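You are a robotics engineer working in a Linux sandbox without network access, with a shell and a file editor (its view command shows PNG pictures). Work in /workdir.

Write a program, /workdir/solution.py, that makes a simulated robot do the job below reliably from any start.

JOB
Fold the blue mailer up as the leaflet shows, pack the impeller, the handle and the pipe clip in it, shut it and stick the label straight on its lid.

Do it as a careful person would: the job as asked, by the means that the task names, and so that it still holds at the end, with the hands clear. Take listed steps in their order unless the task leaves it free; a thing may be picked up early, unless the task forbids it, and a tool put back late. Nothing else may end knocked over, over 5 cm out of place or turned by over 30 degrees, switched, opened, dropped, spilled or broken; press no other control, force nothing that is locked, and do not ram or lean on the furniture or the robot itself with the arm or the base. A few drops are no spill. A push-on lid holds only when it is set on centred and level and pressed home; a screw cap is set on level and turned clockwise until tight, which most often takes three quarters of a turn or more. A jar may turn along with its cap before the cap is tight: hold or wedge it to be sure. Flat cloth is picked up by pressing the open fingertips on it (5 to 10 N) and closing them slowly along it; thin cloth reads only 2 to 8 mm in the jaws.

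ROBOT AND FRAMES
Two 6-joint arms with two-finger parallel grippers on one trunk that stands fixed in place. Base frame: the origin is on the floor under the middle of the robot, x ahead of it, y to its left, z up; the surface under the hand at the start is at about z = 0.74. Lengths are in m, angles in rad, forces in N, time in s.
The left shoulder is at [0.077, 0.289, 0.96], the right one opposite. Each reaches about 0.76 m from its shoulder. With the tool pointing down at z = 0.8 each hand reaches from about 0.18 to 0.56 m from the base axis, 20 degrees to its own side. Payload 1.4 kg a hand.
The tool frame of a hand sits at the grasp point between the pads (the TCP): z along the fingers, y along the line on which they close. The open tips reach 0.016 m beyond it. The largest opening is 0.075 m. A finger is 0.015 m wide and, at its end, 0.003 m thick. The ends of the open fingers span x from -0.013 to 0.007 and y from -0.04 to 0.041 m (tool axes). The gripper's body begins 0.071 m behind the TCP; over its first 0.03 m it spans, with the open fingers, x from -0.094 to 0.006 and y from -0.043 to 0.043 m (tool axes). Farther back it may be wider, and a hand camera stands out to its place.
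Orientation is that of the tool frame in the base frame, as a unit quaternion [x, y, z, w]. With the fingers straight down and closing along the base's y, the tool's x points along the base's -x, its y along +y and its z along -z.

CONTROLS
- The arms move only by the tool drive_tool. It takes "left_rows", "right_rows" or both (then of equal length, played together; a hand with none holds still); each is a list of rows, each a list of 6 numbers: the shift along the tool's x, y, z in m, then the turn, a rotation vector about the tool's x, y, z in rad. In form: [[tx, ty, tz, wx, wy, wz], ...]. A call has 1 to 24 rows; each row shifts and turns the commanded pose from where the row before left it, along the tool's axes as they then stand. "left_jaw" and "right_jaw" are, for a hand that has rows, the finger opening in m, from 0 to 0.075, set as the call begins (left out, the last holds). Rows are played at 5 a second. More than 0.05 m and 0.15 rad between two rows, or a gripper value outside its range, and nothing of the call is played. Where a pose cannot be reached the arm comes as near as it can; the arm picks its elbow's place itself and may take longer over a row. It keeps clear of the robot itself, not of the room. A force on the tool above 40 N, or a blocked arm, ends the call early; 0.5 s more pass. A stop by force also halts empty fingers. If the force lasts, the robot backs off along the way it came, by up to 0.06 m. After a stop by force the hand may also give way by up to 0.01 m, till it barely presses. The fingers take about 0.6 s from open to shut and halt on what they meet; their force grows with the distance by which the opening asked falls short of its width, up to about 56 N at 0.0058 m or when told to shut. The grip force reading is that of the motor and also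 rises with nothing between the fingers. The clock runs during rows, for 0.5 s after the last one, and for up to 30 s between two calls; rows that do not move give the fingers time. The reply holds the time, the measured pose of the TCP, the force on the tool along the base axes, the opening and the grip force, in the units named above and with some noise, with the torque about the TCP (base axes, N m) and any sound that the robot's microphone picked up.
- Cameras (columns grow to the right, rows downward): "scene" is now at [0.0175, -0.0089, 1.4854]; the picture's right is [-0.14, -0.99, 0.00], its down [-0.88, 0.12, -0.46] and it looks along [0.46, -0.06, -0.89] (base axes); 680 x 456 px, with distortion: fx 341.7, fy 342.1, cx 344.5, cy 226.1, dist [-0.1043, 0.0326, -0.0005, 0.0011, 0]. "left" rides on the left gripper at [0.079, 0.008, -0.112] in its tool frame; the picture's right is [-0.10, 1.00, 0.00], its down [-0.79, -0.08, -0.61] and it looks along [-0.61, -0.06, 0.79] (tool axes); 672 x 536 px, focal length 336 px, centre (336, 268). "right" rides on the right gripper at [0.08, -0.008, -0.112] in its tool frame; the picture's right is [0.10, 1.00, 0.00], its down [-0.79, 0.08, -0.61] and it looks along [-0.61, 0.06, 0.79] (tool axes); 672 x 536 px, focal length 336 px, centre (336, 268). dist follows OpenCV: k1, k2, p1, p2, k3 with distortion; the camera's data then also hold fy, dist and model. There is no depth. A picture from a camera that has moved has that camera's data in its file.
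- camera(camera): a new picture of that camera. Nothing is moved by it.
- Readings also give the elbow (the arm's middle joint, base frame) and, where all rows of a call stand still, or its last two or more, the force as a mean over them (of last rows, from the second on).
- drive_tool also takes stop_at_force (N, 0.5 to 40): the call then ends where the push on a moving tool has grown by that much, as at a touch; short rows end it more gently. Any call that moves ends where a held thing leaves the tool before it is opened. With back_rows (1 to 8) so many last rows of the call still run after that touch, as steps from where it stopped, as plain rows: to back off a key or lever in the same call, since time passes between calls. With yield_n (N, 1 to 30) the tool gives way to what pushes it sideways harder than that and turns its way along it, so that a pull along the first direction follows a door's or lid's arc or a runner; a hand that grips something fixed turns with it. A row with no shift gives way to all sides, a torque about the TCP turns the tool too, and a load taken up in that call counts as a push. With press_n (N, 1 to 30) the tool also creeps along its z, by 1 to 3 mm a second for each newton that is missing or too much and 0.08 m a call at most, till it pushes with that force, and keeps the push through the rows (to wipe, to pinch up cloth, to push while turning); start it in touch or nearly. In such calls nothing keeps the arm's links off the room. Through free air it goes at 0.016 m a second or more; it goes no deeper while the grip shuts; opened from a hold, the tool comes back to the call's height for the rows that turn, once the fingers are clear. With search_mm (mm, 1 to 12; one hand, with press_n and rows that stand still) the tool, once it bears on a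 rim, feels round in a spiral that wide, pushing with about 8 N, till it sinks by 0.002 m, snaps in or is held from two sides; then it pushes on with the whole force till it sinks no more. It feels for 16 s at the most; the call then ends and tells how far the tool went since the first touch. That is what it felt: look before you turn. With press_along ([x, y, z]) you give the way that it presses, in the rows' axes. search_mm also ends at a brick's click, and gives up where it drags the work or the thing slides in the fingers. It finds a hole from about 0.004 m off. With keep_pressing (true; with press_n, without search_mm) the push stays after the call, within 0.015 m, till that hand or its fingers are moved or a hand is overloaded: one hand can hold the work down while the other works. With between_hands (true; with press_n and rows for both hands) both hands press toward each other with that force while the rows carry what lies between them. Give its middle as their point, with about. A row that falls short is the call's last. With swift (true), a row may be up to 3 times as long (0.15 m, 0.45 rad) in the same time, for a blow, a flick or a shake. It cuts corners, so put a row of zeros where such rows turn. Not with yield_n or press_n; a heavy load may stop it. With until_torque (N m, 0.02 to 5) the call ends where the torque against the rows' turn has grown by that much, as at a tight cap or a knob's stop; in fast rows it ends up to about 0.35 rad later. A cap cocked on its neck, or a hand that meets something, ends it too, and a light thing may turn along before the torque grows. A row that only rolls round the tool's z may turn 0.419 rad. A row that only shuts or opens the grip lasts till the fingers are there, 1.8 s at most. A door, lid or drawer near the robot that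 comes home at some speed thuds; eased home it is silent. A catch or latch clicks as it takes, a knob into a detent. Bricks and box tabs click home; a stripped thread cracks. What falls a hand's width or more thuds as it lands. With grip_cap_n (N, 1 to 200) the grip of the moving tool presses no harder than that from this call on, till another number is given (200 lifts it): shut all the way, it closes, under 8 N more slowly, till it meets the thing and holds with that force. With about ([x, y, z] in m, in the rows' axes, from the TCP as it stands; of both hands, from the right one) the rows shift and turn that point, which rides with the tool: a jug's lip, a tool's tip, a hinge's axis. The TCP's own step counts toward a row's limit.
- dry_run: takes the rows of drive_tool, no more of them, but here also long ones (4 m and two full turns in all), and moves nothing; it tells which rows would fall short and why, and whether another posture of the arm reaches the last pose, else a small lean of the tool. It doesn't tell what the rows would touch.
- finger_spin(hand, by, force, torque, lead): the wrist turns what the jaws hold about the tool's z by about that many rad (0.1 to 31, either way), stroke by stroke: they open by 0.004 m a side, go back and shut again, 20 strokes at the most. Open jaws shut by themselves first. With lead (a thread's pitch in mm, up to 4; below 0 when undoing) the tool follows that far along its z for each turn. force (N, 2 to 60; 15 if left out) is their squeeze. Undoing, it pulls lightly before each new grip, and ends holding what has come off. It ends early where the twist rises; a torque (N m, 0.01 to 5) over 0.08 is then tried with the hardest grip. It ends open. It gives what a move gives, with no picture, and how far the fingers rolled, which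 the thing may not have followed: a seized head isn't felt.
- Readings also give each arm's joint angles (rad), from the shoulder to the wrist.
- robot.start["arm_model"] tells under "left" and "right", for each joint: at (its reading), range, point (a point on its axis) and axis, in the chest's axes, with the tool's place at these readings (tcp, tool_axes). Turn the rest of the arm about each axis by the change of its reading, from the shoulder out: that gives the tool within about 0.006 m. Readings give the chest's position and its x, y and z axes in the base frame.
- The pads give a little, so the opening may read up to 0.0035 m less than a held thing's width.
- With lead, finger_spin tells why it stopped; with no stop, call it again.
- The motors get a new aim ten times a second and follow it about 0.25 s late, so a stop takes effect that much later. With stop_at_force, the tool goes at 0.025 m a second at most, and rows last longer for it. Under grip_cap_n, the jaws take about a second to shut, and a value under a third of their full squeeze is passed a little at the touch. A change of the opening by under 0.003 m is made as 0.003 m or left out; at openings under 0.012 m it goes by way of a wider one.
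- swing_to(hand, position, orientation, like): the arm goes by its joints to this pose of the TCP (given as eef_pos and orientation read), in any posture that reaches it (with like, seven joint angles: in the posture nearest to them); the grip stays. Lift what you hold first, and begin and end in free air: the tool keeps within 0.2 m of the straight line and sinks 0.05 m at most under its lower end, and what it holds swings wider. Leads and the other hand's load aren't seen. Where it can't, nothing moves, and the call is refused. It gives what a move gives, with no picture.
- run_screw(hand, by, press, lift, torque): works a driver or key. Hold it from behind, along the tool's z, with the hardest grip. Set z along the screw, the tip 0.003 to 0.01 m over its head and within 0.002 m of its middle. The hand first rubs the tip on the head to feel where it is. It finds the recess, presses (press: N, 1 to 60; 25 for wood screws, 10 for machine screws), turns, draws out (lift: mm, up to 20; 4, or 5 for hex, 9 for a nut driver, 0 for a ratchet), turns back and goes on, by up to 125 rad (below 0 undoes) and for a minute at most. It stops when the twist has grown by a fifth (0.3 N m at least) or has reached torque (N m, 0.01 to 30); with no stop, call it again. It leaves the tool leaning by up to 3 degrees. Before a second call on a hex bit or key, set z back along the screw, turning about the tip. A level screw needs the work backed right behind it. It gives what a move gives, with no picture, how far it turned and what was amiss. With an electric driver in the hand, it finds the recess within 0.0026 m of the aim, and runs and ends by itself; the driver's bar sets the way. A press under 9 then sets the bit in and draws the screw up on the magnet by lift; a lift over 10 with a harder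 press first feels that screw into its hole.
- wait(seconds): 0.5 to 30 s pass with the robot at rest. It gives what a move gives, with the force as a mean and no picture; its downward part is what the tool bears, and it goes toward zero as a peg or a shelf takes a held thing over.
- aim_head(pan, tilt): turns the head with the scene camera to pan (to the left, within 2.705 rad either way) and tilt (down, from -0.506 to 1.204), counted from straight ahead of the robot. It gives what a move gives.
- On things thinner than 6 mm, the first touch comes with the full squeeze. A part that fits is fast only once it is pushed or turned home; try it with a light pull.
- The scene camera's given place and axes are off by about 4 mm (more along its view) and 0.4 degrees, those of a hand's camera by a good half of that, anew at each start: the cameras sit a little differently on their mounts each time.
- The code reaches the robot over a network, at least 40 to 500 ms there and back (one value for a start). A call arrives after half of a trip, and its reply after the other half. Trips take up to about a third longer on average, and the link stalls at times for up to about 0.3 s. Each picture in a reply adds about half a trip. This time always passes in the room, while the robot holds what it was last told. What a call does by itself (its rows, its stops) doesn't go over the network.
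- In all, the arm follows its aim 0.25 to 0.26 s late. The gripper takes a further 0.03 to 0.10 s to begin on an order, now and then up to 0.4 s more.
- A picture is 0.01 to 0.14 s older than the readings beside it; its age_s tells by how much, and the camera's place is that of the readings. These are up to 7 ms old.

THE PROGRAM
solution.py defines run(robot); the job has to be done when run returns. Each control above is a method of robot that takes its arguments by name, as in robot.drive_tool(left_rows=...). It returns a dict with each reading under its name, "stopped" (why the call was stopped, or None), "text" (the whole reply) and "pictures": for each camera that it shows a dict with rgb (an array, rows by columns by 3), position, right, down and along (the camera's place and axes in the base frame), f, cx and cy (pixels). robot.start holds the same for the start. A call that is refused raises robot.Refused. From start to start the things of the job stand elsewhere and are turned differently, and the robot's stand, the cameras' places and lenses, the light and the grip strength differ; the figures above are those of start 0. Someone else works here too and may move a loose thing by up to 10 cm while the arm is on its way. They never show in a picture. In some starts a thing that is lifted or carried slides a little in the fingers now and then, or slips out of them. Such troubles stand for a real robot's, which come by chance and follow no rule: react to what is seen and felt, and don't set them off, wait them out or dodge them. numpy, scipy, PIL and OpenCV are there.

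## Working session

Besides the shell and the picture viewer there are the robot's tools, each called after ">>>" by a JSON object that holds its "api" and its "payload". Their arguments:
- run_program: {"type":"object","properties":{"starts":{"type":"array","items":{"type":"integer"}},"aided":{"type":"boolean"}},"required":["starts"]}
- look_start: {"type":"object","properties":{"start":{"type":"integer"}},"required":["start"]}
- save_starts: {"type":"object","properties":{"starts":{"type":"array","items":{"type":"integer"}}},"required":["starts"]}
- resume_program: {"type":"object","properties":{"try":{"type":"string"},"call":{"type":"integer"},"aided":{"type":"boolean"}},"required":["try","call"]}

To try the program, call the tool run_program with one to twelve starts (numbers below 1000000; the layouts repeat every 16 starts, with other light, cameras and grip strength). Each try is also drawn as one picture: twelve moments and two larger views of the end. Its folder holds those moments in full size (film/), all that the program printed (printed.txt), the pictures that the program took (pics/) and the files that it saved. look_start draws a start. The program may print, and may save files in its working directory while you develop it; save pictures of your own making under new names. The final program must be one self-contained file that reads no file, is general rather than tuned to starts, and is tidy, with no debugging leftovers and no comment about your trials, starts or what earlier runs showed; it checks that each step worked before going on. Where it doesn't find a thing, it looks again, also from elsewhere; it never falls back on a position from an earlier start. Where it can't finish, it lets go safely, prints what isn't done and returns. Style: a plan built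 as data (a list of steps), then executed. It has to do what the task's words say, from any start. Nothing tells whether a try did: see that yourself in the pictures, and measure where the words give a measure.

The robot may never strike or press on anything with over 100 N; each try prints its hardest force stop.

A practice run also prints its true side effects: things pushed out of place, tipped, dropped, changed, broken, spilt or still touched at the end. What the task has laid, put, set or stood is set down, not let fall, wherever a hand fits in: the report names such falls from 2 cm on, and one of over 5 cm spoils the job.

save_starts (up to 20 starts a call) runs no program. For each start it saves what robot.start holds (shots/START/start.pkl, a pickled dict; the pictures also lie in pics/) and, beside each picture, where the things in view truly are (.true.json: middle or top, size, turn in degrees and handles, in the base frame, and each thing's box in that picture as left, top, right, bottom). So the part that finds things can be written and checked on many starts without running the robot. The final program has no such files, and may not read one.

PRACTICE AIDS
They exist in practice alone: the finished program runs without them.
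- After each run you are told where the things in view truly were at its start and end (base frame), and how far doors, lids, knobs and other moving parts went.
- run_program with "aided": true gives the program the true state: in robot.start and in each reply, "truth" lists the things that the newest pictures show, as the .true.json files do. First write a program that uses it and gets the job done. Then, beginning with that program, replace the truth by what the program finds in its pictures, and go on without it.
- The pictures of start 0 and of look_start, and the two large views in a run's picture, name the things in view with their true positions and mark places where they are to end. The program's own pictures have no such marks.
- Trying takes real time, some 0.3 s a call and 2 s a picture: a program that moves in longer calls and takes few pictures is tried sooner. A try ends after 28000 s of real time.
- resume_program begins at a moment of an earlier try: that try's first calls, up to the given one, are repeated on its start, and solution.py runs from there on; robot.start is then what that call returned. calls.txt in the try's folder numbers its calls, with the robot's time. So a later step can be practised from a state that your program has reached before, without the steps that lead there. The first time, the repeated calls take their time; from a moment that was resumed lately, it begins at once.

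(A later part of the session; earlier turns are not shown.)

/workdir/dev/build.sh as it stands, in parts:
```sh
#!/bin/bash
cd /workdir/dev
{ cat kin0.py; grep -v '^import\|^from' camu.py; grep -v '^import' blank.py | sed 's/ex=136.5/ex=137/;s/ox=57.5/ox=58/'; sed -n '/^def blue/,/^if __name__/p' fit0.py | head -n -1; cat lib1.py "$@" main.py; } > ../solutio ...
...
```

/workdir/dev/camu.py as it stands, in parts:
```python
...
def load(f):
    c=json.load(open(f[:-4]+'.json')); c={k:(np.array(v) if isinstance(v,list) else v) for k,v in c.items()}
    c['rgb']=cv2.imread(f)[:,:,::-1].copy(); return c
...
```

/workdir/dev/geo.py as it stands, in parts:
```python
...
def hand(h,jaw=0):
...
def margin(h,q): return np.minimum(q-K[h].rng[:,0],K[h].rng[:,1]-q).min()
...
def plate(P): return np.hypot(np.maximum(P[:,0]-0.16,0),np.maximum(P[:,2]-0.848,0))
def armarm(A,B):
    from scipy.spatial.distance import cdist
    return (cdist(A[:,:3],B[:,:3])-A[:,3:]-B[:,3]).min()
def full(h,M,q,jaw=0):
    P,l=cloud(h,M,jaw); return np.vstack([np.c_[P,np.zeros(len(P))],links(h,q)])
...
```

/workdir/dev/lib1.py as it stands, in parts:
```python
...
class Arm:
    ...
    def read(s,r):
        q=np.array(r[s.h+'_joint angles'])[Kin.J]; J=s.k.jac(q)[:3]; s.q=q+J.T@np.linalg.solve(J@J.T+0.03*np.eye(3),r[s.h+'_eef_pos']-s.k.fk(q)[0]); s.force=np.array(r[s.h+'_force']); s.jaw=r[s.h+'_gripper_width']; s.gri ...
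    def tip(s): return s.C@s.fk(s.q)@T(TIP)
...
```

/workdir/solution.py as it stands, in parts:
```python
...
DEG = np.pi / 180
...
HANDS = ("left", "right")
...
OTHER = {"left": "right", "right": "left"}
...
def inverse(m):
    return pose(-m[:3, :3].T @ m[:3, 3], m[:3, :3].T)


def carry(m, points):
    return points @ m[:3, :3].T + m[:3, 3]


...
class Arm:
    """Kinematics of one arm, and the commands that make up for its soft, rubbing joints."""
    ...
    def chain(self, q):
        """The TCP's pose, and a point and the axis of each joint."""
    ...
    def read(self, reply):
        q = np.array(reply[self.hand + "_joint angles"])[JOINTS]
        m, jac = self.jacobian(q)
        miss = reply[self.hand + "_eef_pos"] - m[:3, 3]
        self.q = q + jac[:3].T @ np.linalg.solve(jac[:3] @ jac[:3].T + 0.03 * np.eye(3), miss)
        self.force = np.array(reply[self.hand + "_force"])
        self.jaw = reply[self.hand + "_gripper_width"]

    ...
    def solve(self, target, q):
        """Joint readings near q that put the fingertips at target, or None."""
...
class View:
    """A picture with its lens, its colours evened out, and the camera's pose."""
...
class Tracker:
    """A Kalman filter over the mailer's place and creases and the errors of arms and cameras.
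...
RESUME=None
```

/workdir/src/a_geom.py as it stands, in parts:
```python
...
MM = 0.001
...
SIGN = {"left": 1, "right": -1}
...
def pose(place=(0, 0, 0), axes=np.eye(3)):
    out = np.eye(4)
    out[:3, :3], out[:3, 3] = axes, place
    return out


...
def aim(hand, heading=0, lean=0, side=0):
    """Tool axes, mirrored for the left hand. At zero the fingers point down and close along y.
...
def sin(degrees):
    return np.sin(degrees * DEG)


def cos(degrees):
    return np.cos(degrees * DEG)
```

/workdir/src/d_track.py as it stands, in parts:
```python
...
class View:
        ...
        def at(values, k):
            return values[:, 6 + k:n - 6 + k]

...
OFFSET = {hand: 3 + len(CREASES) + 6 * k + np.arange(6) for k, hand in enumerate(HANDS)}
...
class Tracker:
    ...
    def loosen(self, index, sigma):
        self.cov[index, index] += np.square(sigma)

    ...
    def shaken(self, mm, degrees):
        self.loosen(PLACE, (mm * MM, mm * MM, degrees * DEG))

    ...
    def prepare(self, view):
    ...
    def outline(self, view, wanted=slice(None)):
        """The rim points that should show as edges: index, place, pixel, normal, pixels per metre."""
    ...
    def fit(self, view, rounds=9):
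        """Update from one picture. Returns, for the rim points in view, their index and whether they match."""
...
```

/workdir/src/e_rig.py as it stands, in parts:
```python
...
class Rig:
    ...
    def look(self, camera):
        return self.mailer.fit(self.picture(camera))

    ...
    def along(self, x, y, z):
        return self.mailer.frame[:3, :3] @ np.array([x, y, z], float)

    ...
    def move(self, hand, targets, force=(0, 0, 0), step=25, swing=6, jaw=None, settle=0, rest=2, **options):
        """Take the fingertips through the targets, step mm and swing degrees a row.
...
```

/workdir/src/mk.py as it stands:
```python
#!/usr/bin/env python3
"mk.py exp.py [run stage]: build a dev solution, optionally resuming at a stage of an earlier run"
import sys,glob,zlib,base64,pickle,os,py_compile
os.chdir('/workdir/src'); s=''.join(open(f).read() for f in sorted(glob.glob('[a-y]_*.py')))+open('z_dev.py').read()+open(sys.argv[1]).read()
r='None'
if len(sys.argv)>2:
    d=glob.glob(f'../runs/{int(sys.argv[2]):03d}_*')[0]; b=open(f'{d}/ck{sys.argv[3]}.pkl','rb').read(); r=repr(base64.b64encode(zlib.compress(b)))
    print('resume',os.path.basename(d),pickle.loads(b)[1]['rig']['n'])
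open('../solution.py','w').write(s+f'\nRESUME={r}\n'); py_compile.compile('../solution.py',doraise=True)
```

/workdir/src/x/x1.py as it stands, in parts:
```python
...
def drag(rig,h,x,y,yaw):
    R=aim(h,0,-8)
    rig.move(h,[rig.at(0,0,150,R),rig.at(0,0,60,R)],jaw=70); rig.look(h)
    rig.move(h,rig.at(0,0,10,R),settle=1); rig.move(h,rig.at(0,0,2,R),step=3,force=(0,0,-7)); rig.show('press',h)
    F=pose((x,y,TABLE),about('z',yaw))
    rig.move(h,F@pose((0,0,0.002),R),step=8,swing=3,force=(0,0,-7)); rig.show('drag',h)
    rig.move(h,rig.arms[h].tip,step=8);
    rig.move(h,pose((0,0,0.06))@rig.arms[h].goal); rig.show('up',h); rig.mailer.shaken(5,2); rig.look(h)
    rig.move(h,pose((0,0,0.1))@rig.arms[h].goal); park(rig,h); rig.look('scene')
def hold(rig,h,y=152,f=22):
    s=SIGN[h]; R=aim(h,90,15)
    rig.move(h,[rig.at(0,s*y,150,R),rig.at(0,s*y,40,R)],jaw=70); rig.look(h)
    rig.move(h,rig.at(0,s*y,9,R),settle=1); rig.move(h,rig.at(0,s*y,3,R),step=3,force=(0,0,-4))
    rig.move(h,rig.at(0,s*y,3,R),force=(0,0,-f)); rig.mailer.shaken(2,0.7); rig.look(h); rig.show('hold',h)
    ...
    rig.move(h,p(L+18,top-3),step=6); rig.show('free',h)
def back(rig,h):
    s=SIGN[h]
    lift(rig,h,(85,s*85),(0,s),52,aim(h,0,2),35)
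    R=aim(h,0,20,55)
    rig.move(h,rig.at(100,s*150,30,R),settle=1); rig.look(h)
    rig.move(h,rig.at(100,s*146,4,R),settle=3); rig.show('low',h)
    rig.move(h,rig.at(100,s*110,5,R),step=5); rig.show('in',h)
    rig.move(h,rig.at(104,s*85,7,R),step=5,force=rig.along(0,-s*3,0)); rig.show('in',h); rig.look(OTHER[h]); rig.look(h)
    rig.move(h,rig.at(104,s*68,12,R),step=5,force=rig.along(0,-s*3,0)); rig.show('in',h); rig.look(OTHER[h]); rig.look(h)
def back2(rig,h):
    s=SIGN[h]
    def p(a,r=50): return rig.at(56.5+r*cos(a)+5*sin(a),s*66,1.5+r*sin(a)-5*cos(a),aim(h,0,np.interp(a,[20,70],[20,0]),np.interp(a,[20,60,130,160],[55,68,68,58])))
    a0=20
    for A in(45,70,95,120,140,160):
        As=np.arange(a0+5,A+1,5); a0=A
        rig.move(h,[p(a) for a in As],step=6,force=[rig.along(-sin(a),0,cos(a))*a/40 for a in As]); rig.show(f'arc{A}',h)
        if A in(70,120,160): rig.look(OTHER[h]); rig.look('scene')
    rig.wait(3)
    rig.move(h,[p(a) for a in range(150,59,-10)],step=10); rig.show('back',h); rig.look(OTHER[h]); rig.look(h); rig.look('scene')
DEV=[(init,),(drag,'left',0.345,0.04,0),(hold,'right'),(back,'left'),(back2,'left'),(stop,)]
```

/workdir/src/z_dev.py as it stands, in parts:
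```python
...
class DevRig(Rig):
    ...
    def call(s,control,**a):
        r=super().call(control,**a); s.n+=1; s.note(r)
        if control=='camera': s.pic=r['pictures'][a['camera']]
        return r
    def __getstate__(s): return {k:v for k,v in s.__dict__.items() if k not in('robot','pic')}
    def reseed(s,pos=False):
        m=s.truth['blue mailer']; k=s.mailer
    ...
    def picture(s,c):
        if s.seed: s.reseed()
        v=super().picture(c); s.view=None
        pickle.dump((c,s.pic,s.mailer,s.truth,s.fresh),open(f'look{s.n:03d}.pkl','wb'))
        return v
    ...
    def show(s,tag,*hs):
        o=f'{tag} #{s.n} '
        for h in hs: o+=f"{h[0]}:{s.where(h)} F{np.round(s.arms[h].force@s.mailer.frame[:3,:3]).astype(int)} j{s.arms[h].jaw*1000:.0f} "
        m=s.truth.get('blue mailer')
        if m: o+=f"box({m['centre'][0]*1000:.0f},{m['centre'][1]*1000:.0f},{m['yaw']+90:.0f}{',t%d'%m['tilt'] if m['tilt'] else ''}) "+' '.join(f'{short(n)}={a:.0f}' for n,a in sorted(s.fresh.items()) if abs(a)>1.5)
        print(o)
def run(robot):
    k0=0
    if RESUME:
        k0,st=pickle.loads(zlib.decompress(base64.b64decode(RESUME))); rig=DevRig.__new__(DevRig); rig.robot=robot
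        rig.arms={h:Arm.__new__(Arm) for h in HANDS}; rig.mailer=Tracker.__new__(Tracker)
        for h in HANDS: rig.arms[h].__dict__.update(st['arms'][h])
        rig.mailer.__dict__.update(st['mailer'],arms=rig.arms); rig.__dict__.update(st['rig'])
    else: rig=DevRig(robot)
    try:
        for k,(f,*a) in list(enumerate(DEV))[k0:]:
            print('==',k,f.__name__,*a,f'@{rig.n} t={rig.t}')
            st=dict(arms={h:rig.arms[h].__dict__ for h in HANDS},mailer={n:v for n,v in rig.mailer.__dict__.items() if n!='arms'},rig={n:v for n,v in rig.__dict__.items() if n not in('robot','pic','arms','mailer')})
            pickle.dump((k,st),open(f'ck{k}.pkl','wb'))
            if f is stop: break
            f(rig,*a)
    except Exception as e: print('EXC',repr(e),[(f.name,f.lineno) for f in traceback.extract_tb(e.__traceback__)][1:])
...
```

```bash
cd /workdir/src; python3 - <<'E'
s=open('z_dev.py').read()
s=s.replace("pickle.dump((c,s.pic,s.mailer,s.truth,s.fresh),open(f'look{s.n:03d}.pkl','wb'))","pickle.dump((c,s.pic,s.state(),s.fresh),open(f'look{s.n:03d}.pkl','wb'))")
s=s.replace("    def __getstate__(s): return {k:v for k,v in s.__dict__.items() if k not in('robot','pic')}\n","""    def state(rig): return dict(arms={h:rig.arms[h].__dict__ for h in HANDS},mailer={n:v for n,v in rig.mailer.__dict__.items() if n!='arms'},rig={n:v for n,v in rig.__dict__.items() if n not in('robot','pic','arms','mailer')})
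""")
a=s.index("def run(robot)"); s=s[:a]+'''def restore(st,robot=None):
    rig=DevRig.__new__(DevRig); rig.robot=robot
    rig.arms={h:Arm.__new__(Arm) for h in HANDS}; rig.mailer=Tracker.__new__(Tracker)
    for h in HANDS: rig.arms[h].__dict__.update(st['arms'][h])
    rig.mailer.__dict__.update(st['mailer'],arms=rig.arms); rig.__dict__.update(st['rig']); return rig
def run(robot):
    k0=0
    if RESUME:
        k0,st=pickle.loads(zlib.decompress(base64.b64decode(RESUME))); rig=restore(st,robot)
    else: rig=DevRig(robot)
    if hasattr(robot,'attach'): robot.attach(rig)
    try:
        for k,(f,*a) in list(enumerate(DEV))[k0:]:
            print('==',k,f.__name__,*a,f'@{rig.n} t={rig.t}')
            pickle.dump((k,rig.state()),open(f'ck{k}.pkl','wb'))
            if f is stop: break
            f(rig,*a)
    except Exception as e: print('EXC',repr(e),[(f.name,f.lineno) for f in traceback.extract_tb(e.__traceback__)][1:])
def stop(rig): pass
'''
open('z_dev.py','w').write(s)
s=open('x/x1.py').read()
s=s.replace("rig.show('drag',h)","rig.show('drag',h); rig.mailer.x[:3]=x,y,yaw*DEG")
open('x/x1.py','w').write(s)
E
cat > mock.py <<'E'
"kinematic stand-in for the robot: catches exceptions, unreachable poses and keep-clear hits. usage: mock.py start"
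import sys,os,pickle,json,glob,io,contextlib
sys.path[:0]=['/workdir','/workdir/dev']; os.chdir('/workdir/dev'); import geo
os.makedirs('/tmp/mock',exist_ok=True); os.chdir('/tmp/mock')
import solution as S, numpy as np
class Mock:
    class Refused(Exception): pass
    def __init__(s,n):
        s.start=pickle.load(open(f'/workdir/shots/{n}/start.pkl','rb')); t={}
        for f in glob.glob(f'/workdir/shots/{n}/pics/*.true.json'):
            j=json.load(open(f)); t.update({x['name']:x for x in(j if isinstance(j,list) else j['things'])})
        s.start['truth']=list(t.values()); s.said=set()
        s.X={h:S.inverse(S.Arm(h,s.start).chain(S.Arm(h,s.start).q)[0])@S.View(h,s.start['pictures'][h]).told for h in S.HANDS}
    def attach(s,rig):
        s.rig=rig; rig.seed=False; s.q={h:a.q for h,a in rig.arms.items()}; s.jaw={h:a.jaw for h,a in rig.arms.items()}
        cm=S.Arm.commands
        def commands(arm,path,forces):
            q=arm.wanted; out=cm(arm,path,forces); o=rig.arms[S.OTHER[arm.hand]]; B=geo.full(o.hand,o.goal,o.wanted,o.jaw)
            for M in path[::2]+path[-1:]:
                q=arm.solve(M,q); A=geo.full(arm.hand,M,q,arm.jaw); l=geo.hand(arm.hand,arm.jaw)[1]; n=len(l)
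                for k,v,lim in(('plate',geo.plate(A[:n,:3]).min(),0.008),('arm',geo.armarm(A[::2],B[::2]),0.015),('table',A[:n][l>1,2].min()-0.74,0.008),('joint',geo.margin(arm.hand,q)/10,0.007)):
                    if v<lim and (k,rig.n) not in s.said: s.said.add((k,rig.n)); sys.stderr.write(f'WARN #{rig.n} {arm.hand} {k} {v*1e3:.0f} at {S.carry(S.inverse(rig.mailer.frame),M[:3,3])*1e3}\n')
            return out
        S.Arm.commands=commands
    def reply(s):
        r=dict(stopped=None,text='',t=0)
        for h,a in s.rig.arms.items():
            q=np.zeros(7); q[S.JOINTS]=s.q[h]; r.update({h+'_joint angles':q,h+'_eef_pos':a.chain(s.q[h])[0][:3,3],h+'_force':[0,0,0],h+'_gripper_width':s.jaw[h],h+'_grasp_force':0})
        return r
    def drive_tool(s,**k):
        for h in S.HANDS:
            if h+'_rows' in k:
                R=np.array(k[h+'_rows']); assert len(R)<=24 and np.linalg.norm(R[:,:3],axis=1).max()<0.05 and np.linalg.norm(R[:,3:],axis=1).max()<0.15
                s.q[h]=s.rig.arms[h].wanted; s.jaw[h]=k.get(h+'_jaw',s.jaw[h])
        return s.reply()
    def wait(s,seconds): return s.reply()
    def aim_head(s,pan,tilt): return s.reply()
    def camera(s,camera):
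        p=dict(s.start['pictures'][camera]); p['rgb']=p['rgb']*0+120
        if camera in S.HANDS:
            M=s.rig.arms[camera].chain(s.q[camera])[0]@s.X[camera]; p.update(position=M[:3,3],right=M[:3,0],down=M[:3,1],along=M[:3,2])
        return dict(stopped=None,text='',pictures={camera:p})
o=io.StringIO()
with contextlib.redirect_stdout(o): S.run(Mock(int(sys.argv[1])))
for l in o.getvalue().split('\n'):
    if l.startswith(('==','EXC')) or len(sys.argv)>2: print(l)
E
./mk.py x/x1.py; python3 mock.py 11
```

```text
== 0 init @0 t=0.0
== 1 drag left 0.345 0.04 0 @3 t=0
== 2 hold right @14 t=0
== 3 back left @20 t=0
== 4 back2 left @39 t=0
== 5 stop @56 t=0
```

>>> {"api": "run_program", "payload": {"starts": [11], "aided": true}}

```text
start 11: the program crashed; ended at 0 s after 0 calls; force stops 0; side effects: none; picture: runs/019_start11/film.png
truly, at the start (base frame, m): blue mailer middle [0.256, 0.042, 0.741], turned -98.0 degrees; impeller middle [0.341, 0.363, 0.748], turned -130.0 degrees; blue mailer inside top [0.26, 0.042, 0.743], turned -98.0 degrees; handle middle [0.527, 0.298, 0.748], turned 97.0 degrees; pipe clip middle [0.423, 0.427, 0.748], turned 170.0 degrees; label middle [0.232, -0.3, 0.815], turned -119.0 degrees; label feeder middle [0.264, -0.319, 0.777], turned -119.0 degrees; blue mailer right lid wing middle [0.419, -0.084, 0.741], turned to 0.0 degrees (shut 90.0, open 0.0); blue mailer right inner wall middle [0.228, -0.152, 0.741], turned to 0.0 degrees (shut 90.0, open 0.0); blue mailer right back ear middle [0.329, -0.079, 0.741], turned to 0.0 degrees (shut 90.0, open 0.0); blue mailer right wall top middle [0.234, -0.116, 0.741], turned to 0.0 degrees (shut 90.0, open 0.0); blue mailer right outer wall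 middle [0.239, -0.079, 0.741], turned to -0.0 degrees (shut 90.0, open 0.0); blue mailer lid middle [0.434, 0.017, 0.741], turned to -0.0 degrees (shut 90.0, open 0.0); blue mailer tuck flap middle [0.518, 0.006, 0.741], turned to -0.0 degrees (shut 90.0, open 0.0); blue mailer back wall middle [0.346, 0.03, 0.741], turned to -0.0 degrees (shut 90.0, open 0.0); blue mailer left inner wall middle [0.283, 0.237, 0.741], turned to 0.0 degrees (shut 90.0, open 0.0)
truly, at the end (base frame, m): blue mailer middle [0.256, 0.042, 0.741], turned -98.0 degrees; impeller middle [0.341, 0.363, 0.748], turned -130.0 degrees; blue mailer inside top [0.26, 0.042, 0.743], turned -98.0 degrees; handle middle [0.527, 0.298, 0.748], turned 97.0 degrees; pipe clip middle [0.423, 0.427, 0.748], turned 170.0 degrees; label middle [0.232, -0.3, 0.815], turned -119.0 degrees; label feeder middle [0.264, -0.319, 0.777], turned -119.0 degrees; blue mailer right lid wing middle [0.419, -0.084, 0.741], turned to 0.0 degrees (shut 90.0, open 0.0); blue mailer right inner wall middle [0.228, -0.152, 0.741], turned to 0.0 degrees (shut 90.0, open 0.0); blue mailer right back ear middle [0.329, -0.079, 0.741], turned to 0.0 degrees (shut 90.0, open 0.0); blue mailer right wall top middle [0.234, -0.116, 0.741], turned to 0.0 degrees (shut 90.0, open 0.0); blue mailer right outer wall middle [0.239, -0.079, 0.741], turned to -0.0 degrees (shut 90.0, open 0.0); blue mailer lid middle [0.434, 0.017, 0.741], turned to -0.0 degrees (shut 90.0, open 0.0); blue mailer tuck flap middle [0.518, 0.006, 0.741], turned to -0.0 degrees (shut 90.0, open 0.0); blue mailer back wall middle [0.346, 0.03, 0.741], turned to -0.0 degrees (shut 90.0, open 0.0); blue mailer left inner wall middle [0.283, 0.237, 0.741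], turned to 0.0 degrees (shut 90.0, open 0.0)
truly, parts that move: blue mailer right lid wing turns from 90 (shut) to 0 (open) degrees: 0 at the start, 0 to 0 on the way, 0 at the end; blue mailer right inner wall turns from 90 (shut) to 0 (open) degrees: 0 at the start, 0 to 0 on the way, 0 at the end; blue mailer right back ear turns from 90 (shut) to 0 (open) degrees: 0 at the start, 0 to 0 on the way, 0 at the end; blue mailer right wall top turns from 90 (shut) to 0 (open) degrees: 0 at the start, 0 to 0 on the way, 0 at the end; blue mailer right outer wall turns from 90 (shut) to 0 (open) degrees: -0 at the start, -0 to -0 on the way, -0 at the end; blue mailer lid turns from 90 (shut) to 0 (open) degrees: -0 at the start, -0 to -0 on the way, -0 at the end; blue mailer tuck flap turns from 90 (shut) to 0 (open) degrees: -0 at the start, -0 to -0 on the way, -0 at the end; blue mailer back wall turns from 90 (shut) to 0 (open) degrees: -0 at the start, -0 to -0 on the way, -0 at the end
Traceback (most recent call last):
  File "solution.py", line 646, in run
    if hasattr(robot,'attach'): robot.attach(rig)
                                ~~~~~~~~~~~~^^^^^
TypeError: Robot.__getattr__.<locals>.call() takes 0 positional arguments but 1 was given
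```

```bash
cd /workdir/src; sed -i "s/if hasattr(robot,'attach')/if type(robot).__name__=='Mock'/" z_dev.py; ./mk.py x/x1.py
```

```text
(no output)
```

>>> {"api": "run_program", "payload": {"starts": [11], "aided": true}}

```text
start 11: the program ran to its end; ended at 105 s after 64 calls; force stops 0; side effects: wp mailer right roll is still touched; picture: runs/020_start11/film.png
truly, at the start (base frame, m): blue mailer middle [0.256, 0.042, 0.741], turned -98.0 degrees; impeller middle [0.341, 0.363, 0.748], turned -130.0 degrees; blue mailer inside top [0.26, 0.042, 0.743], turned -98.0 degrees; handle middle [0.527, 0.298, 0.748], turned 97.0 degrees; pipe clip middle [0.423, 0.427, 0.748], turned 170.0 degrees; label middle [0.232, -0.3, 0.815], turned -119.0 degrees; label feeder middle [0.264, -0.319, 0.777], turned -119.0 degrees; blue mailer right lid wing middle [0.419, -0.084, 0.741], turned to 0.0 degrees (shut 90.0, open 0.0); blue mailer right inner wall middle [0.228, -0.152, 0.741], turned to 0.0 degrees (shut 90.0, open 0.0); blue mailer right back ear middle [0.329, -0.079, 0.741], turned to 0.0 degrees (shut 90.0, open 0.0); blue mailer right wall top middle [0.234, -0.116, 0.741], turned to 0.0 degrees (shut 90.0, open 0.0); blue mailer right outer wall middle [0.239, -0.079, 0.741], turned to -0.0 degrees (shut 90.0, open 0.0); blue mailer lid middle [0.434, 0.017, 0.741], turned to -0.0 degrees (shut 90.0, open 0.0); blue mailer tuck flap middle [0.518, 0.006, 0.741], turned to -0.0 degrees (shut 90.0, open 0.0); blue mailer back wall middle [0.346, 0.03, 0.741], turned to -0.0 degrees (shut 90.0, open 0.0); blue mailer left inner wall middle [0.283, 0.237, 0.741], turned to 0.0 degrees (shut 90.0, open 0.0)
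truly, at the end (base frame, m): blue mailer middle [0.311, 0.033, 0.742], turned -91.0 degrees; impeller middle [0.341, 0.363, 0.748], turned -130.0 degrees; blue mailer inside top [0.315, 0.033, 0.743], turned -91.0 degrees; pipe clip middle [0.423, 0.427, 0.748], turned 170.0 degrees; label middle [0.232, -0.3, 0.815], turned -119.0 degrees; blue mailer right wall top middle [0.309, -0.127, 0.741], turned to -0.2 degrees (shut 90.0, open 0.0); blue mailer right outer wall middle [0.309, -0.089, 0.742], turned to -0.0 degrees (shut 90.0, open 0.0); blue mailer right inner wall middle [0.308, -0.163, 0.742], turned to 0.4 degrees (shut 90.0, open 0.0); blue mailer left back ear middle [0.402, 0.142, 0.742], turned to 0.0 degrees (shut 90.0, open 0.0); blue mailer back wall middle [0.402, 0.032, 0.742], turned to 0.0 degrees (shut 90.0, open 0.0); blue mailer right front ear middle [0.22, -0.075, 0.742], turned to 0.0 degrees (shut 90.0, open 0.0); blue mailer left lid wing middle [0.492, 0.132, 0.742], turned to 0.0 degrees (shut 90.0, open 0.0); blue mailer right back ear middle [0.399, -0.078, 0.742], turned to 0.1 degrees (shut 90.0, open 0.0); blue mailer left outer wall middle [0.313, 0.156, 0.742], turned to -0.0 degrees (shut 90.0, open 0.0); blue mailer lid middle [0.491, 0.03, 0.742], turned to 0.0 degrees (shut 90.0, open 0.0); blue mailer left wall top middle [0.314, 0.193, 0.742], turned to 0.1 degrees (shut 90.0, open 0.0)
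truly, parts that move: blue mailer right lid wing turns from 90 (shut) to 0 (open) degrees: 0 at the start, 0 to 0 on the way, 0 at the end; blue mailer right inner wall turns from 90 (shut) to 0 (open) degrees: 0 at the start, 0 to 0.4 on the way, 0.4 at the end; blue mailer right back ear turns from 90 (shut) to 0 (open) degrees: 0 at the start, 0 to 0.1 on the way, 0.1 at the end; blue mailer right wall top turns from 90 (shut) to 0 (open) degrees: 0 at the start, -0.2 to 0.7 on the way, -0.2 at the end; blue mailer right outer wall turns from 90 (shut) to 0 (open) degrees: -0 at the start, -0 to 0.5 on the way, -0 at the end; blue mailer lid turns from 90 (shut) to 0 (open) degrees: -0 at the start, -0 to -0 on the way, 0 at the end; blue mailer tuck flap turns from 90 (shut) to 0 (open) degrees: -0 at the start, -0 to -0 on the way, -0 at the end; blue mailer back wall turns from 90 (shut) to 0 (open) degrees: -0 at the start, -0 to -0 on the way, 0 at the end
== 0 init @0 t=0.0
== 1 drag left 0.345 0.04 0 @3 t=4.5
  look5 left 128/137 d [6.1 8.2 0.1]
press #8 l:[0.2 1.8 3.9] F[-2  2 11] j70 box(256,42,-8) 
drag #9 l:[66.   6.   4.7] F[-4  2 11] j70 box(312,34,-2) 
up #11 l:[-22.1  -0.4  64.9] F[ 1  0 -2] j70 box(313,34,-2) 
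  look12 left 124/159 d [31.1  0.6 -0.8]
== 2 hold right @15 t=27.6
  look17 right 140/151 d [ 3.3 -3.5 -1.3]
  look22 right 123/126 d [1.6 0.8 1.5]
hold #22 r:[  -2.7 -155.     3. ] F[-3  1 25] j70 box(313,34,-2) 
== 3 back left @22 t=39.8
  look25 left 101/108 d [-3.2 -2.2  0.2]
  look28 left 91/100 d [-0.1  0.1  0.2]
down #32 l:[ 83.9 144.6   0.3] F[1 0 8] j0 box(313,34,-2) 
push #33 l:[ 84.4 135.5   0.8] F[-3  6  3] j0 box(313,34,-2) 
lifted #34 l:[ 84.8 133.1  21.5] F[ 0  4 -2] j0 box(313,34,-2,t2) lbe=13
free #35 l:[ 85.1 144.   34.5] F[ 5 -2 -2] j0 box(313,34,-2) 
  look38 left 171/184 d [-1.2 -1.9  0.6]
low #40 l:[100.6 146.    4.6] F[0 1 3] j0 box(313,34,-2) 
in #41 l:[105.4 112.3   7.6] F[ 2  2 -2] j0 box(311,33,-1) 
in #42 l:[100.   78.3  10.2] F[-3  1  3] j0 box(311,33,-1) 
  look43 right 118/124 d [0.  0.2 0.3]
  look44 left 141/148 d [2.5 2.4 1. ]
in #45 l:[100.8  61.4  14.5] F[ 3  1 -3] j0 box(311,33,-1) 
  look46 right 119/123 d [-0.1  0.1  0.1]
  look47 left 130/135 d [-0.6  0.2 -0.9]
== 4 back2 left @47 t=78.6
arc45 #48 l:[91.5 63.  37.5] F[-3 -1  3] j0 box(311,33,-1) 
arc70 #49 l:[73.1 62.8 50.9] F[-3 -1  3] j0 box(311,33,-1) 
  look50 right 121/125 d [0.  0.1 0.1]
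arc95 #52 l:[49.7 63.4 51.8] F[ 3  0 -4] j0 box(311,33,-1) 
arc120 #53 l:[23.4 64.2 45.5] F[ 2  1 -3] j0 box(311,33,-1) 
  look54 right 119/125 d [0.  0.1 0.1]
arc140 #56 l:[10.9 68.9 25.6] F[ 3  2 -3] j0 box(311,33,-1) 
arc160 #57 l:[ 3.1 71.5  8.2] F[ 3  2 -3] j0 box(311,33,-1) 
  look58 right 119/124 d [-0.1 -0.  -0.1]
back #61 l:[85.7 64.6 42.6] F[ 2  1 -3] j0 box(311,33,-1) 
  look62 right 120/124 d [-0.1 -0.   0. ]
  look63 left 127/138 d [ 0.2 -1.2  0.1]
== 5 stop @64 t=103.1
```

```bash
cd /workdir/src; python3 - <<'E'
s=open('x/x1.py').read()
a=s.index('def hold'); b=s.index('def back(')
s=s[:a]+'''def hold(rig,h,x=0,y=152,lean=15,jaw=70,f=22):
    s=SIGN[h]; R=aim(h,90,lean)
    rig.move(h,[rig.at(x,s*y,120,R),rig.at(x,s*y,40,R)],jaw=jaw); rig.look(h)
    rig.move(h,rig.at(x,s*y,9,R),settle=1); rig.move(h,rig.at(x,s*y,3,R),step=3,force=(0,0,-4))
    rig.move(h,rig.at(x,s*y,3,R),force=(0,0,-f)); rig.mailer.shaken(2,0.7); rig.look(h); rig.show('hold',h)
def unhold(rig,h,up=60):
    g=rig.arms[h].goal; rig.move(h,g,force=(0,0,-4)); rig.move(h,[pose((0,0,0.01))@g],step=4); rig.move(h,pose((0,0,up*MM))@g)
def lift(rig,h,hinge,out,L,R,top,N=7):
    "friction lift of a flap: hinge point (x,y), outward direction, length"
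    hinge=np.array([*hinge,0.]); out=np.array([*out,0.]); Z=np.array([0,0,1.])
    p=lambda r,a,z=0: rig.at(*(hinge+r*(out*cos(a)+Z*sin(a))+Z*z),R)
    rig.move(h,[p(L+8,0,100),p(L+8,0,25)],jaw=0,settle=1); rig.look(h)
    rig.move(h,p(L+8,0,7),settle=3)
    rig.move(h,p(L+7,0,0),step=2,force=-1*Z); rig.show('down',h)
    rig.move(h,p(L+3,0,0),force=rig.along(*(-N*out-1*Z))); rig.show('push',h)
    for A in np.split(np.arange(5,top+1,5),[3,6]):
        rig.move(h,[p(L+2,a,0) for a in A],step=3,force=[rig.along(*(-N*(out*cos(a-8)+Z*sin(a-8)))) for a in A]); rig.show('lifted',h)
    rig.move(h,p(L+20,top-3),step=6); rig.show('free',h)
'''+s[b:]
s=s.replace("aim(h,0,2),35)","aim(h,0,2,-5),45)")
s=s.replace("step=8,swing=3,force=(0,0,-7))","step=8,swing=3,force=np.r_[4*(F-rig.mailer.frame)[:2,3]/np.linalg.norm((F-rig.mailer.frame)[:2,3]),-7])")
s=s[:s.index('def back2')]+'''def back2(rig,h,a0,stops,down):
    s=SIGN[h]
    def p(a,r=50): return rig.at(56.5+r*cos(a)+5*sin(a),s*66,1.5+r*sin(a)-5*cos(a),aim(h,0,np.interp(a,[20,70],[20,0]),np.interp(a,[20,60,130,160],[55,68,68,58])))
    for A in stops:
        As=np.arange(a0+5,A+1,5); a0=A
        rig.move(h,[p(a) for a in As],step=6,force=[rig.along(-sin(a),0,cos(a))*a/40 for a in As]); rig.show(f'arc{A}',h)
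    rig.look(OTHER[h]); rig.look('scene')
    rig.wait(3)
    rig.move(h,[p(a) for a in range(A-5,down-1,-5)],step=10); rig.show('back',h); rig.look(OTHER[h]); rig.look(h); rig.look('scene')
DEV=[(init,),(drag,'left',0.345,0.04,0),(hold,'right',-15,0,30,55),(back,'left'),(back2,'left',20,(45,70),25),(unhold,'right'),(hold,'right'),(back2,'left',25,(70,95,120,140,160),60),(stop,)]
'''
open('x/x1.py','w').write(s)
E
./mk.py x/x1.py 20 1; python3 mock.py 11
```

```text
resume 020_start11 3
== 1 drag left 0.345 0.04 0 @3 t=4.5
== 2 hold right -15 0 30 55 @14 t=0
== 3 back left @20 t=0
== 4 back2 left 20 (45, 70) 25 @39 t=0
== 5 unhold right @48 t=0
== 6 hold right @51 t=0
== 7 back2 left 25 (70, 95, 120, 140, 160) 60 @57 t=0
== 8 stop @69 t=0
```

>>> {"api": "resume_program", "payload": {"try": "020_start11", "call": 3, "aided": true}}

```text
start 11: the program ran to its end; ended at 134 s after 74 calls; force stops 0; side effects: wp mailer right side is still touched; wp mailer right roll is still touched; wp mailer left dust is still touched; picture: runs/021_start11/film.png
truly, at the start (base frame, m): blue mailer middle [0.256, 0.042, 0.741], turned -98.0 degrees; impeller middle [0.341, 0.363, 0.748], turned -130.0 degrees; blue mailer inside top [0.26, 0.042, 0.743], turned -98.0 degrees; handle middle [0.527, 0.298, 0.748], turned 97.0 degrees; pipe clip middle [0.423, 0.427, 0.748], turned 170.0 degrees; label middle [0.232, -0.3, 0.815], turned -119.0 degrees; label feeder middle [0.264, -0.319, 0.777], turned -119.0 degrees; blue mailer right lid wing middle [0.419, -0.084, 0.741], turned to 0.0 degrees (shut 90.0, open 0.0); blue mailer right inner wall middle [0.228, -0.152, 0.741], turned to 0.0 degrees (shut 90.0, open 0.0); blue mailer right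 back ear middle [0.329, -0.079, 0.741], turned to 0.0 degrees (shut 90.0, open 0.0); blue mailer right wall top middle [0.234, -0.116, 0.741], turned to 0.0 degrees (shut 90.0, open 0.0); blue mailer right outer wall middle [0.239, -0.079, 0.741], turned to -0.0 degrees (shut 90.0, open 0.0); blue mailer lid middle [0.434, 0.017, 0.741], turned to -0.0 degrees (shut 90.0, open 0.0); blue mailer tuck flap middle [0.518, 0.006, 0.741], turned to -0.0 degrees (shut 90.0, open 0.0); blue mailer back wall middle [0.346, 0.03, 0.741], turned to -0.0 degrees (shut 90.0, open 0.0); blue mailer left inner wall middle [0.283, 0.237, 0.741], turned to 0.0 degrees (shut 90.0, open 0.0)
truly, at the end (base frame, m): blue mailer middle [0.293, -0.009, 0.768], turned -89.0 degrees; impeller middle [0.341, 0.363, 0.748], turned -130.0 degrees; blue mailer inside top [0.297, -0.01, 0.769], turned -89.0 degrees; pipe clip middle [0.423, 0.427, 0.748], turned 170.0 degrees; label middle [0.232, -0.3, 0.815], turned -119.0 degrees; blue mailer right wall top middle [0.296, -0.167, 0.741], turned to 5.4 degrees (shut 90.0, open 0.0); blue mailer right outer wall middle [0.295, -0.13, 0.745], turned to 6.8 degrees (shut 90.0, open 0.0); blue mailer left back ear middle [0.377, 0.092, 0.811], turned to 31.2 degrees (shut 90.0, open 0.0); blue mailer right inner wall middle [0.296, -0.203, 0.742], turned to 1.5 degrees (shut 90.0, open 0.0); blue mailer left lid wing middle [0.466, 0.086, 0.821], turned to 13.7 degrees (shut 90.0, open 0.0); blue mailer back wall middle [0.383, -0.01, 0.775], turned to 12.8 degrees (shut 90.0, open 0.0); blue mailer right front ear middle [0.206, -0.119, 0.746], turned to 4.2 degrees (shut 90.0, open 0.0); blue mailer right back ear middle [0.383, -0.117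, 0.752], turned to 2.6 degrees (shut 90.0, open 0.0); blue mailer left outer wall middle [0.291, 0.11, 0.794], turned to -1.9 degrees (shut 90.0, open 0.0); blue mailer lid middle [0.47, -0.012, 0.794], turned to -0.9 degrees (shut 90.0, open 0.0); blue mailer left wall top middle [0.29, 0.147, 0.801], turned to -1.6 degrees (shut 90.0, open 0.0)
truly, parts that move: blue mailer right lid wing turns from 90 (shut) to 0 (open) degrees: 0 at the start, 0 to 0 on the way, 0 at the end; blue mailer right inner wall turns from 90 (shut) to 0 (open) degrees: 0 at the start, 0 to 2.5 on the way, 1.5 at the end; blue mailer right back ear turns from 90 (shut) to 0 (open) degrees: 0 at the start, 0 to 3.5 on the way, 2.6 at the end; blue mailer right wall top turns from 90 (shut) to 0 (open) degrees: 0 at the start, -0.3 to 6.9 on the way, 5.4 at the end; blue mailer right outer wall turns from 90 (shut) to 0 (open) degrees: -0 at the start, -0 to 6.8 on the way, 6.8 at the end; blue mailer lid turns from 90 (shut) to 0 (open) degrees: -0 at the start, -1.7 to -0 on the way, -0.9 at the end; blue mailer tuck flap turns from 90 (shut) to 0 (open) degrees: -0 at the start, -0 to -0 on the way, -0 at the end; blue mailer back wall turns from 90 (shut) to 0 (open) degrees: -0 at the start, -0 to 30.1 on the way, 12.8 at the end
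5.5]
  look22 right 31/103 d [-0.6  0.4  0.7]
hold #22 r:[-23.3  -8.4  -1.8] F[-4 -1 26] j54 box(329,33,-5) 
== 3 back left @22 t=39.6
  look25 left 91/105 d [ 0.5 -1.3  0.1]
down #30 l:[ 87.2 143.    0.2] F[0 0 4] j0 box(329,33,-5) 
push #31 l:[ 86.5 133.7   0.5] F[-5  8  2] j0 box(329,33,-5) 
lifted #32 l:[ 86.9 132.6   9.6] F[ 1  7 -2] j0 box(330,33,-5) lbe=8
lifted #33 l:[ 86.6 129.1  21.9] F[ 0  7 -1] j0 box(330,33,-5) lbe=23
lifted #34 l:[ 86.5 124.1  31.4] F[0 6 1] j0 box(330,33,-5) lbe=34
free #35 l:[ 85.6 136.9  46.9] F[ 5 -1 -1] j0 box(330,33,-5) lbe=12
  look38 left 175/182 d [-1.5 -1.4  1.2]
low #40 l:[100.4 145.7   3.8] F[2 2 1] j0 box(330,33,-5) lbe=12
in #41 l:[104.  116.8   4.8] F[ 2  3 -1] j0 box(330,33,-5) lbe=22
in #42 l:[100.9  86.4   6. ] F[ 2  4 -2] j0 box(330,33,-5) lbe=53
  look43 right 33/93 d [0.1 0.4 0.2]
  look44 left 132/142 d [ 2.1  3.1 -0.9]
in #45 l:[105.7  83.4   4.7] F[ 2 10 -1] j0 box(330,32,-5) back=3 lbe=56
  look46 right 38/93 d [-0.2  0.6  0.3]
  look47 left 125/146 d [-0.5  1.7 -0.9]
== 4 back2 left 20 (45, 70) 25 @47 t=79.7
arc45 #48 l:[105.2  84.1  10.5] F[-2  1 -4] j0 box(331,31,-6) back=12 lbe=52
arc70 #49 l:[98.3 82.9 23.4] F[ 1  2 -2] j0 box(331,31,-6) back=29 lbe=42
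  look50 right 24/59 d [0.1 0.2 0.2]
back #53 l:[104.7  81.    8. ] F[ 2  6 -3] j0 box(331,31,-6) back=12 lbe=57
  look54 right 26/87 d [0.2 0.3 0.2]
  look55 left 120/147 d [-0.7  1.5 -0.4]
== 5 unhold right @56 t=93.3
== 6 hold right @59 t=100.2
  look61 right 128/169 d [12.8 32.5  0. ]
  look65 right 106/115 d [3.8 1.  1.5]
hold #65 r:[  -1.8 -154.9    2.7] F[-3  2 26] j70 box(321,3,-9) back=12 lbe=38
== 7 back2 left 25 (70, 95, 120, 140, 160) 60 @65 t=108.7
arc70 #66 l:[78.4 65.9 46.7] F[-3 -1  1] j0 box(322,-1,-9,t14) back=11 lbe=31 lo=-3 ri=2 ro=5 rt=7
arc95 #67 l:[53.7 66.1 47. ] F[ 5  2 -3] j0 box(317,-3,-8,t14) back=11 lbe=31 lo=-5 ri=2 ro=5 rt=7
arc120 #68 l:[36.4 66.6 42.6] F[ 6  3 -2] j0 box(306,-5,-4,t13) back=11 lbe=31 lo=-5 lt=-2 ri=2 ro=5 rt=7
arc140 #69 l:[32.5 69.8 28.5] F[ 5  0 -1] j0 box(304,-4,-3,t11) back=11 lbe=34 li=-2 lt=-2 lw=11 rbe=2 rfe=3 ri=2 ro=6 rt=4
arc160 #70 l:[29.4 74.3 12.7] F[5 2 0] j0 box(301,-3,-2,t8) back=10 lbe=43 li=-2 lt=-2 lw=24 rbe=3 rfe=4 ri=2 ro=6 rt=2
  look71 right 79/112 d [0.6 6.9 0.4]
back #74 l:[85.8 65.3 42.2] F[ 2  0 -2] j0 box(293,-9,1,t13) back=13 lbe=31 lo=-2 lt=-2 lw=14 rbe=3 rfe=4 ro=7 rt=5
  look75 right 47/120 d [-3.  10.2  0. ]
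  look76 left 11/135 d [0.1 0.1 0.1]
== 8 stop @77 t=132.2
```

```bash
cd /workdir; head -12 runs/021_start11/printed.txt; ls runs/021_start11/pics/*.png | tr '\n' ' ' | sed 's/runs.021_start11.pics.//g'; cat > src/sh.py <<'E'
#!/usr/bin/env python3
"sh.py run cols scale n...: montage of looks with the model's outline as it was before (red) and after (green) a refit"
import sys,glob,pickle,cv2,numpy as np
sys.path.insert(0,'/workdir'); import solution as S
d=glob.glob(f'/workdir/runs/{int(sys.argv[1]):03d}_*')[0]; cols=int(sys.argv[2]); sc=float(sys.argv[3]); ims=[]
for n in sys.argv[4:]:
    plain=n.endswith('p'); n=int(n.rstrip('p')); c,pic,st,fresh=pickle.load(open(f'{d}/look{n:03d}.pkl','rb')); k=S.restore(st).mailer
    v=S.View(c,pic); k.prepare(v); im=cv2.resize(np.asarray(pic['rgb'])[:,:,::-1],None,fx=sc,fy=sc,interpolation=cv2.INTER_AREA if sc<1 else cv2.INTER_CUBIC)
    if not plain:
        for p in k.outline(v)[2]: cv2.circle(im,tuple(map(int,(p+0.5)*sc)),0,(0,0,255),-1)
        k.fit(v)
        for p in k.outline(v)[2]: cv2.circle(im,tuple(map(int,(p+0.5)*sc)),1,(0,255,0),-1)
    if c!='scene': im=im[::-1,::-1].copy()
    elif 0: pass
    cv2.putText(im,f'{n} {c}',(3,14),0,0.5,(0,255,255),1); ims.append(im)
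H=max(i.shape[0] for i in ims);W=max(i.shape[1] for i in ims)
g=np.zeros((H*((len(ims)+cols-1)//cols),W*cols,3),np.uint8)
for k,i in enumerate(ims): g[k//cols*H:k//cols*H+i.shape[0],k%cols*W:k%cols*W+i.shape[1]]=i
cv2.imwrite('/tmp/m.png',g)
E
chmod +x src/sh.py; src/sh.py 21 3 0.8 17 22 43 44 47 50
```

```text
== 1 drag left 0.345 0.04 0 @3 t=4.5
  look5 left 126/139 d [ 6.   8.5 -0.1]
press #8 l:[-0.5  1.7  4.1] F[-1  0 11] j70 box(256,42,-8) 
drag #9 l:[92.2  5.6  3.9] F[-8  1 10] j70 box(329,33,-5) 
up #11 l:[ 5.4  0.1 63.2] F[-1  1 -1] j70 box(329,33,-5) 
  look12 left 142/154 d [12.3  0.7 -0.8]
== 2 hold right -15 0 30 55 @15 t=27.0
  look17 right 122/127 d [ 4.  -7.3 -5.5]
  look22 right 31/103 d [-0.6  0.4  0.7]
hold #22 r:[-23.3  -8.4  -1.8] F[-4 -1 26] j54 box(329,33,-5) 
== 3 back left @22 t=39.6
  look25 left 91/105 d [ 0.5 -1.3  0.1]
003_scene.png 005_left.png 014_left.png 018_scene.png 021_right.png 027_right.png 031_left.png 047_left.png 054_right.png 055_left.png 057_right.png 058_left.png 062_right.png 063_scene.png 067_right.png 068_left.png 069_scene.png 075_right.png 080_right.png 088_right.png 089_scene.png 093_right.png 094_left.png 095_scene.png 
```

View /tmp/m.png

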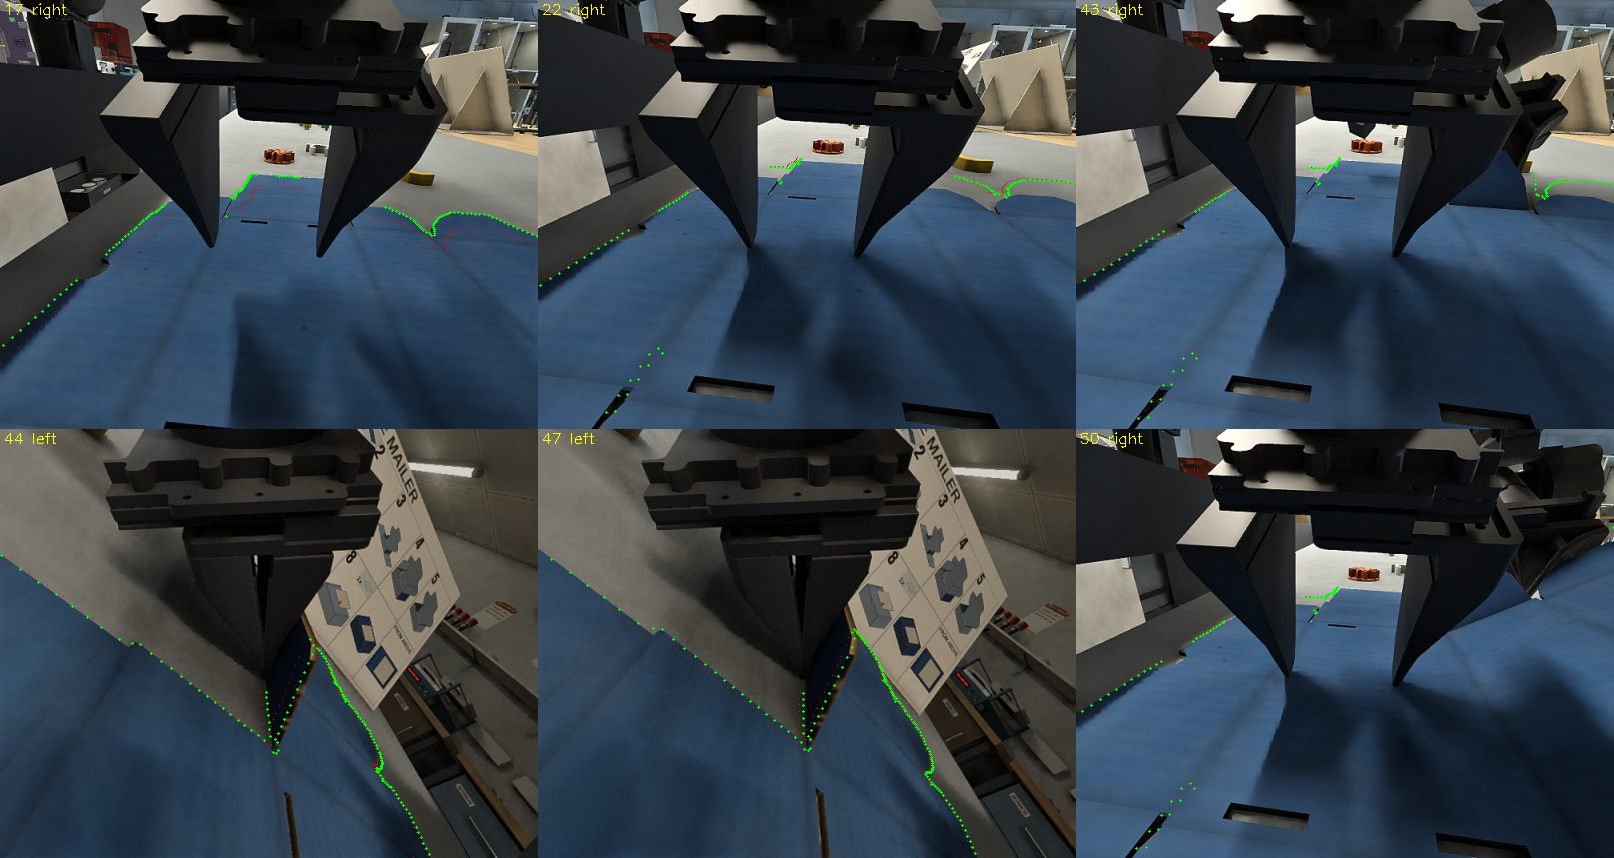

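```bash
cd /workdir/src; python3 - <<'E'
s=open('x/x1.py').read()
a=s.index("    rig.move(h,rig.at(104,s*85,7,R)"); b=s.index('def back2')
s=s[:a]+'''def back1(rig,h):
    s=SIGN[h]; R=aim(h,0,20,55)
    rig.move(h,rig.at(106,s*90,6,R),step=5,force=rig.along(0,-s*2,0)); rig.show('in',h)
    for As in([10,15,20],[25,30,35],[40,45,50]):
        rig.move(h,[rig.at(56.5+50*cos(a),s*88,50*sin(a),R) for a in As],step=4,force=[rig.along(-2*sin(a),-s*4,2*cos(a)) for a in As]); rig.show('root',h)
    rig.move(h,[rig.at(100,s*115,35,R),rig.at(110,s*115,8,R)],step=6); rig.show('off',h); rig.look(h)
    rig.move(h,rig.at(110,s*105,4,R),settle=2)
    rig.move(h,rig.at(108,s*66,5,R),step=5); rig.show('under',h)
'''+s[b:]
s=s.replace("rig.mailer.shaken(2,0.7); rig.look(h)","rig.mailer.shaken(2,0.7); rig.mailer.loosen(OFFSET[h],0.015); rig.look(h)")
s=s.replace("(back,'left'),(back2,'left',20,(45,70),25)","(back,'left'),(back1,'left'),(back2,'left',15,(45,70),40)").replace("(back2,'left',25,(70","(back2,'left',40,(70")
open('x/x1.py','w').write(s)
E
./mk.py x/x1.py 21 2; python3 mock.py 11
```

```text
resume 021_start11 15
== 2 hold right -15 0 30 55 @15 t=27.0
== 3 back left @21 t=0
== 4 back1 left @34 t=0
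== 5 back2 left 15 (45, 70) 40 @42 t=0
== 6 unhold right @51 t=0
== 7 hold right @54 t=0
== 8 back2 left 40 (70, 95, 120, 140, 160) 60 @60 t=0
== 9 stop @72 t=0
```

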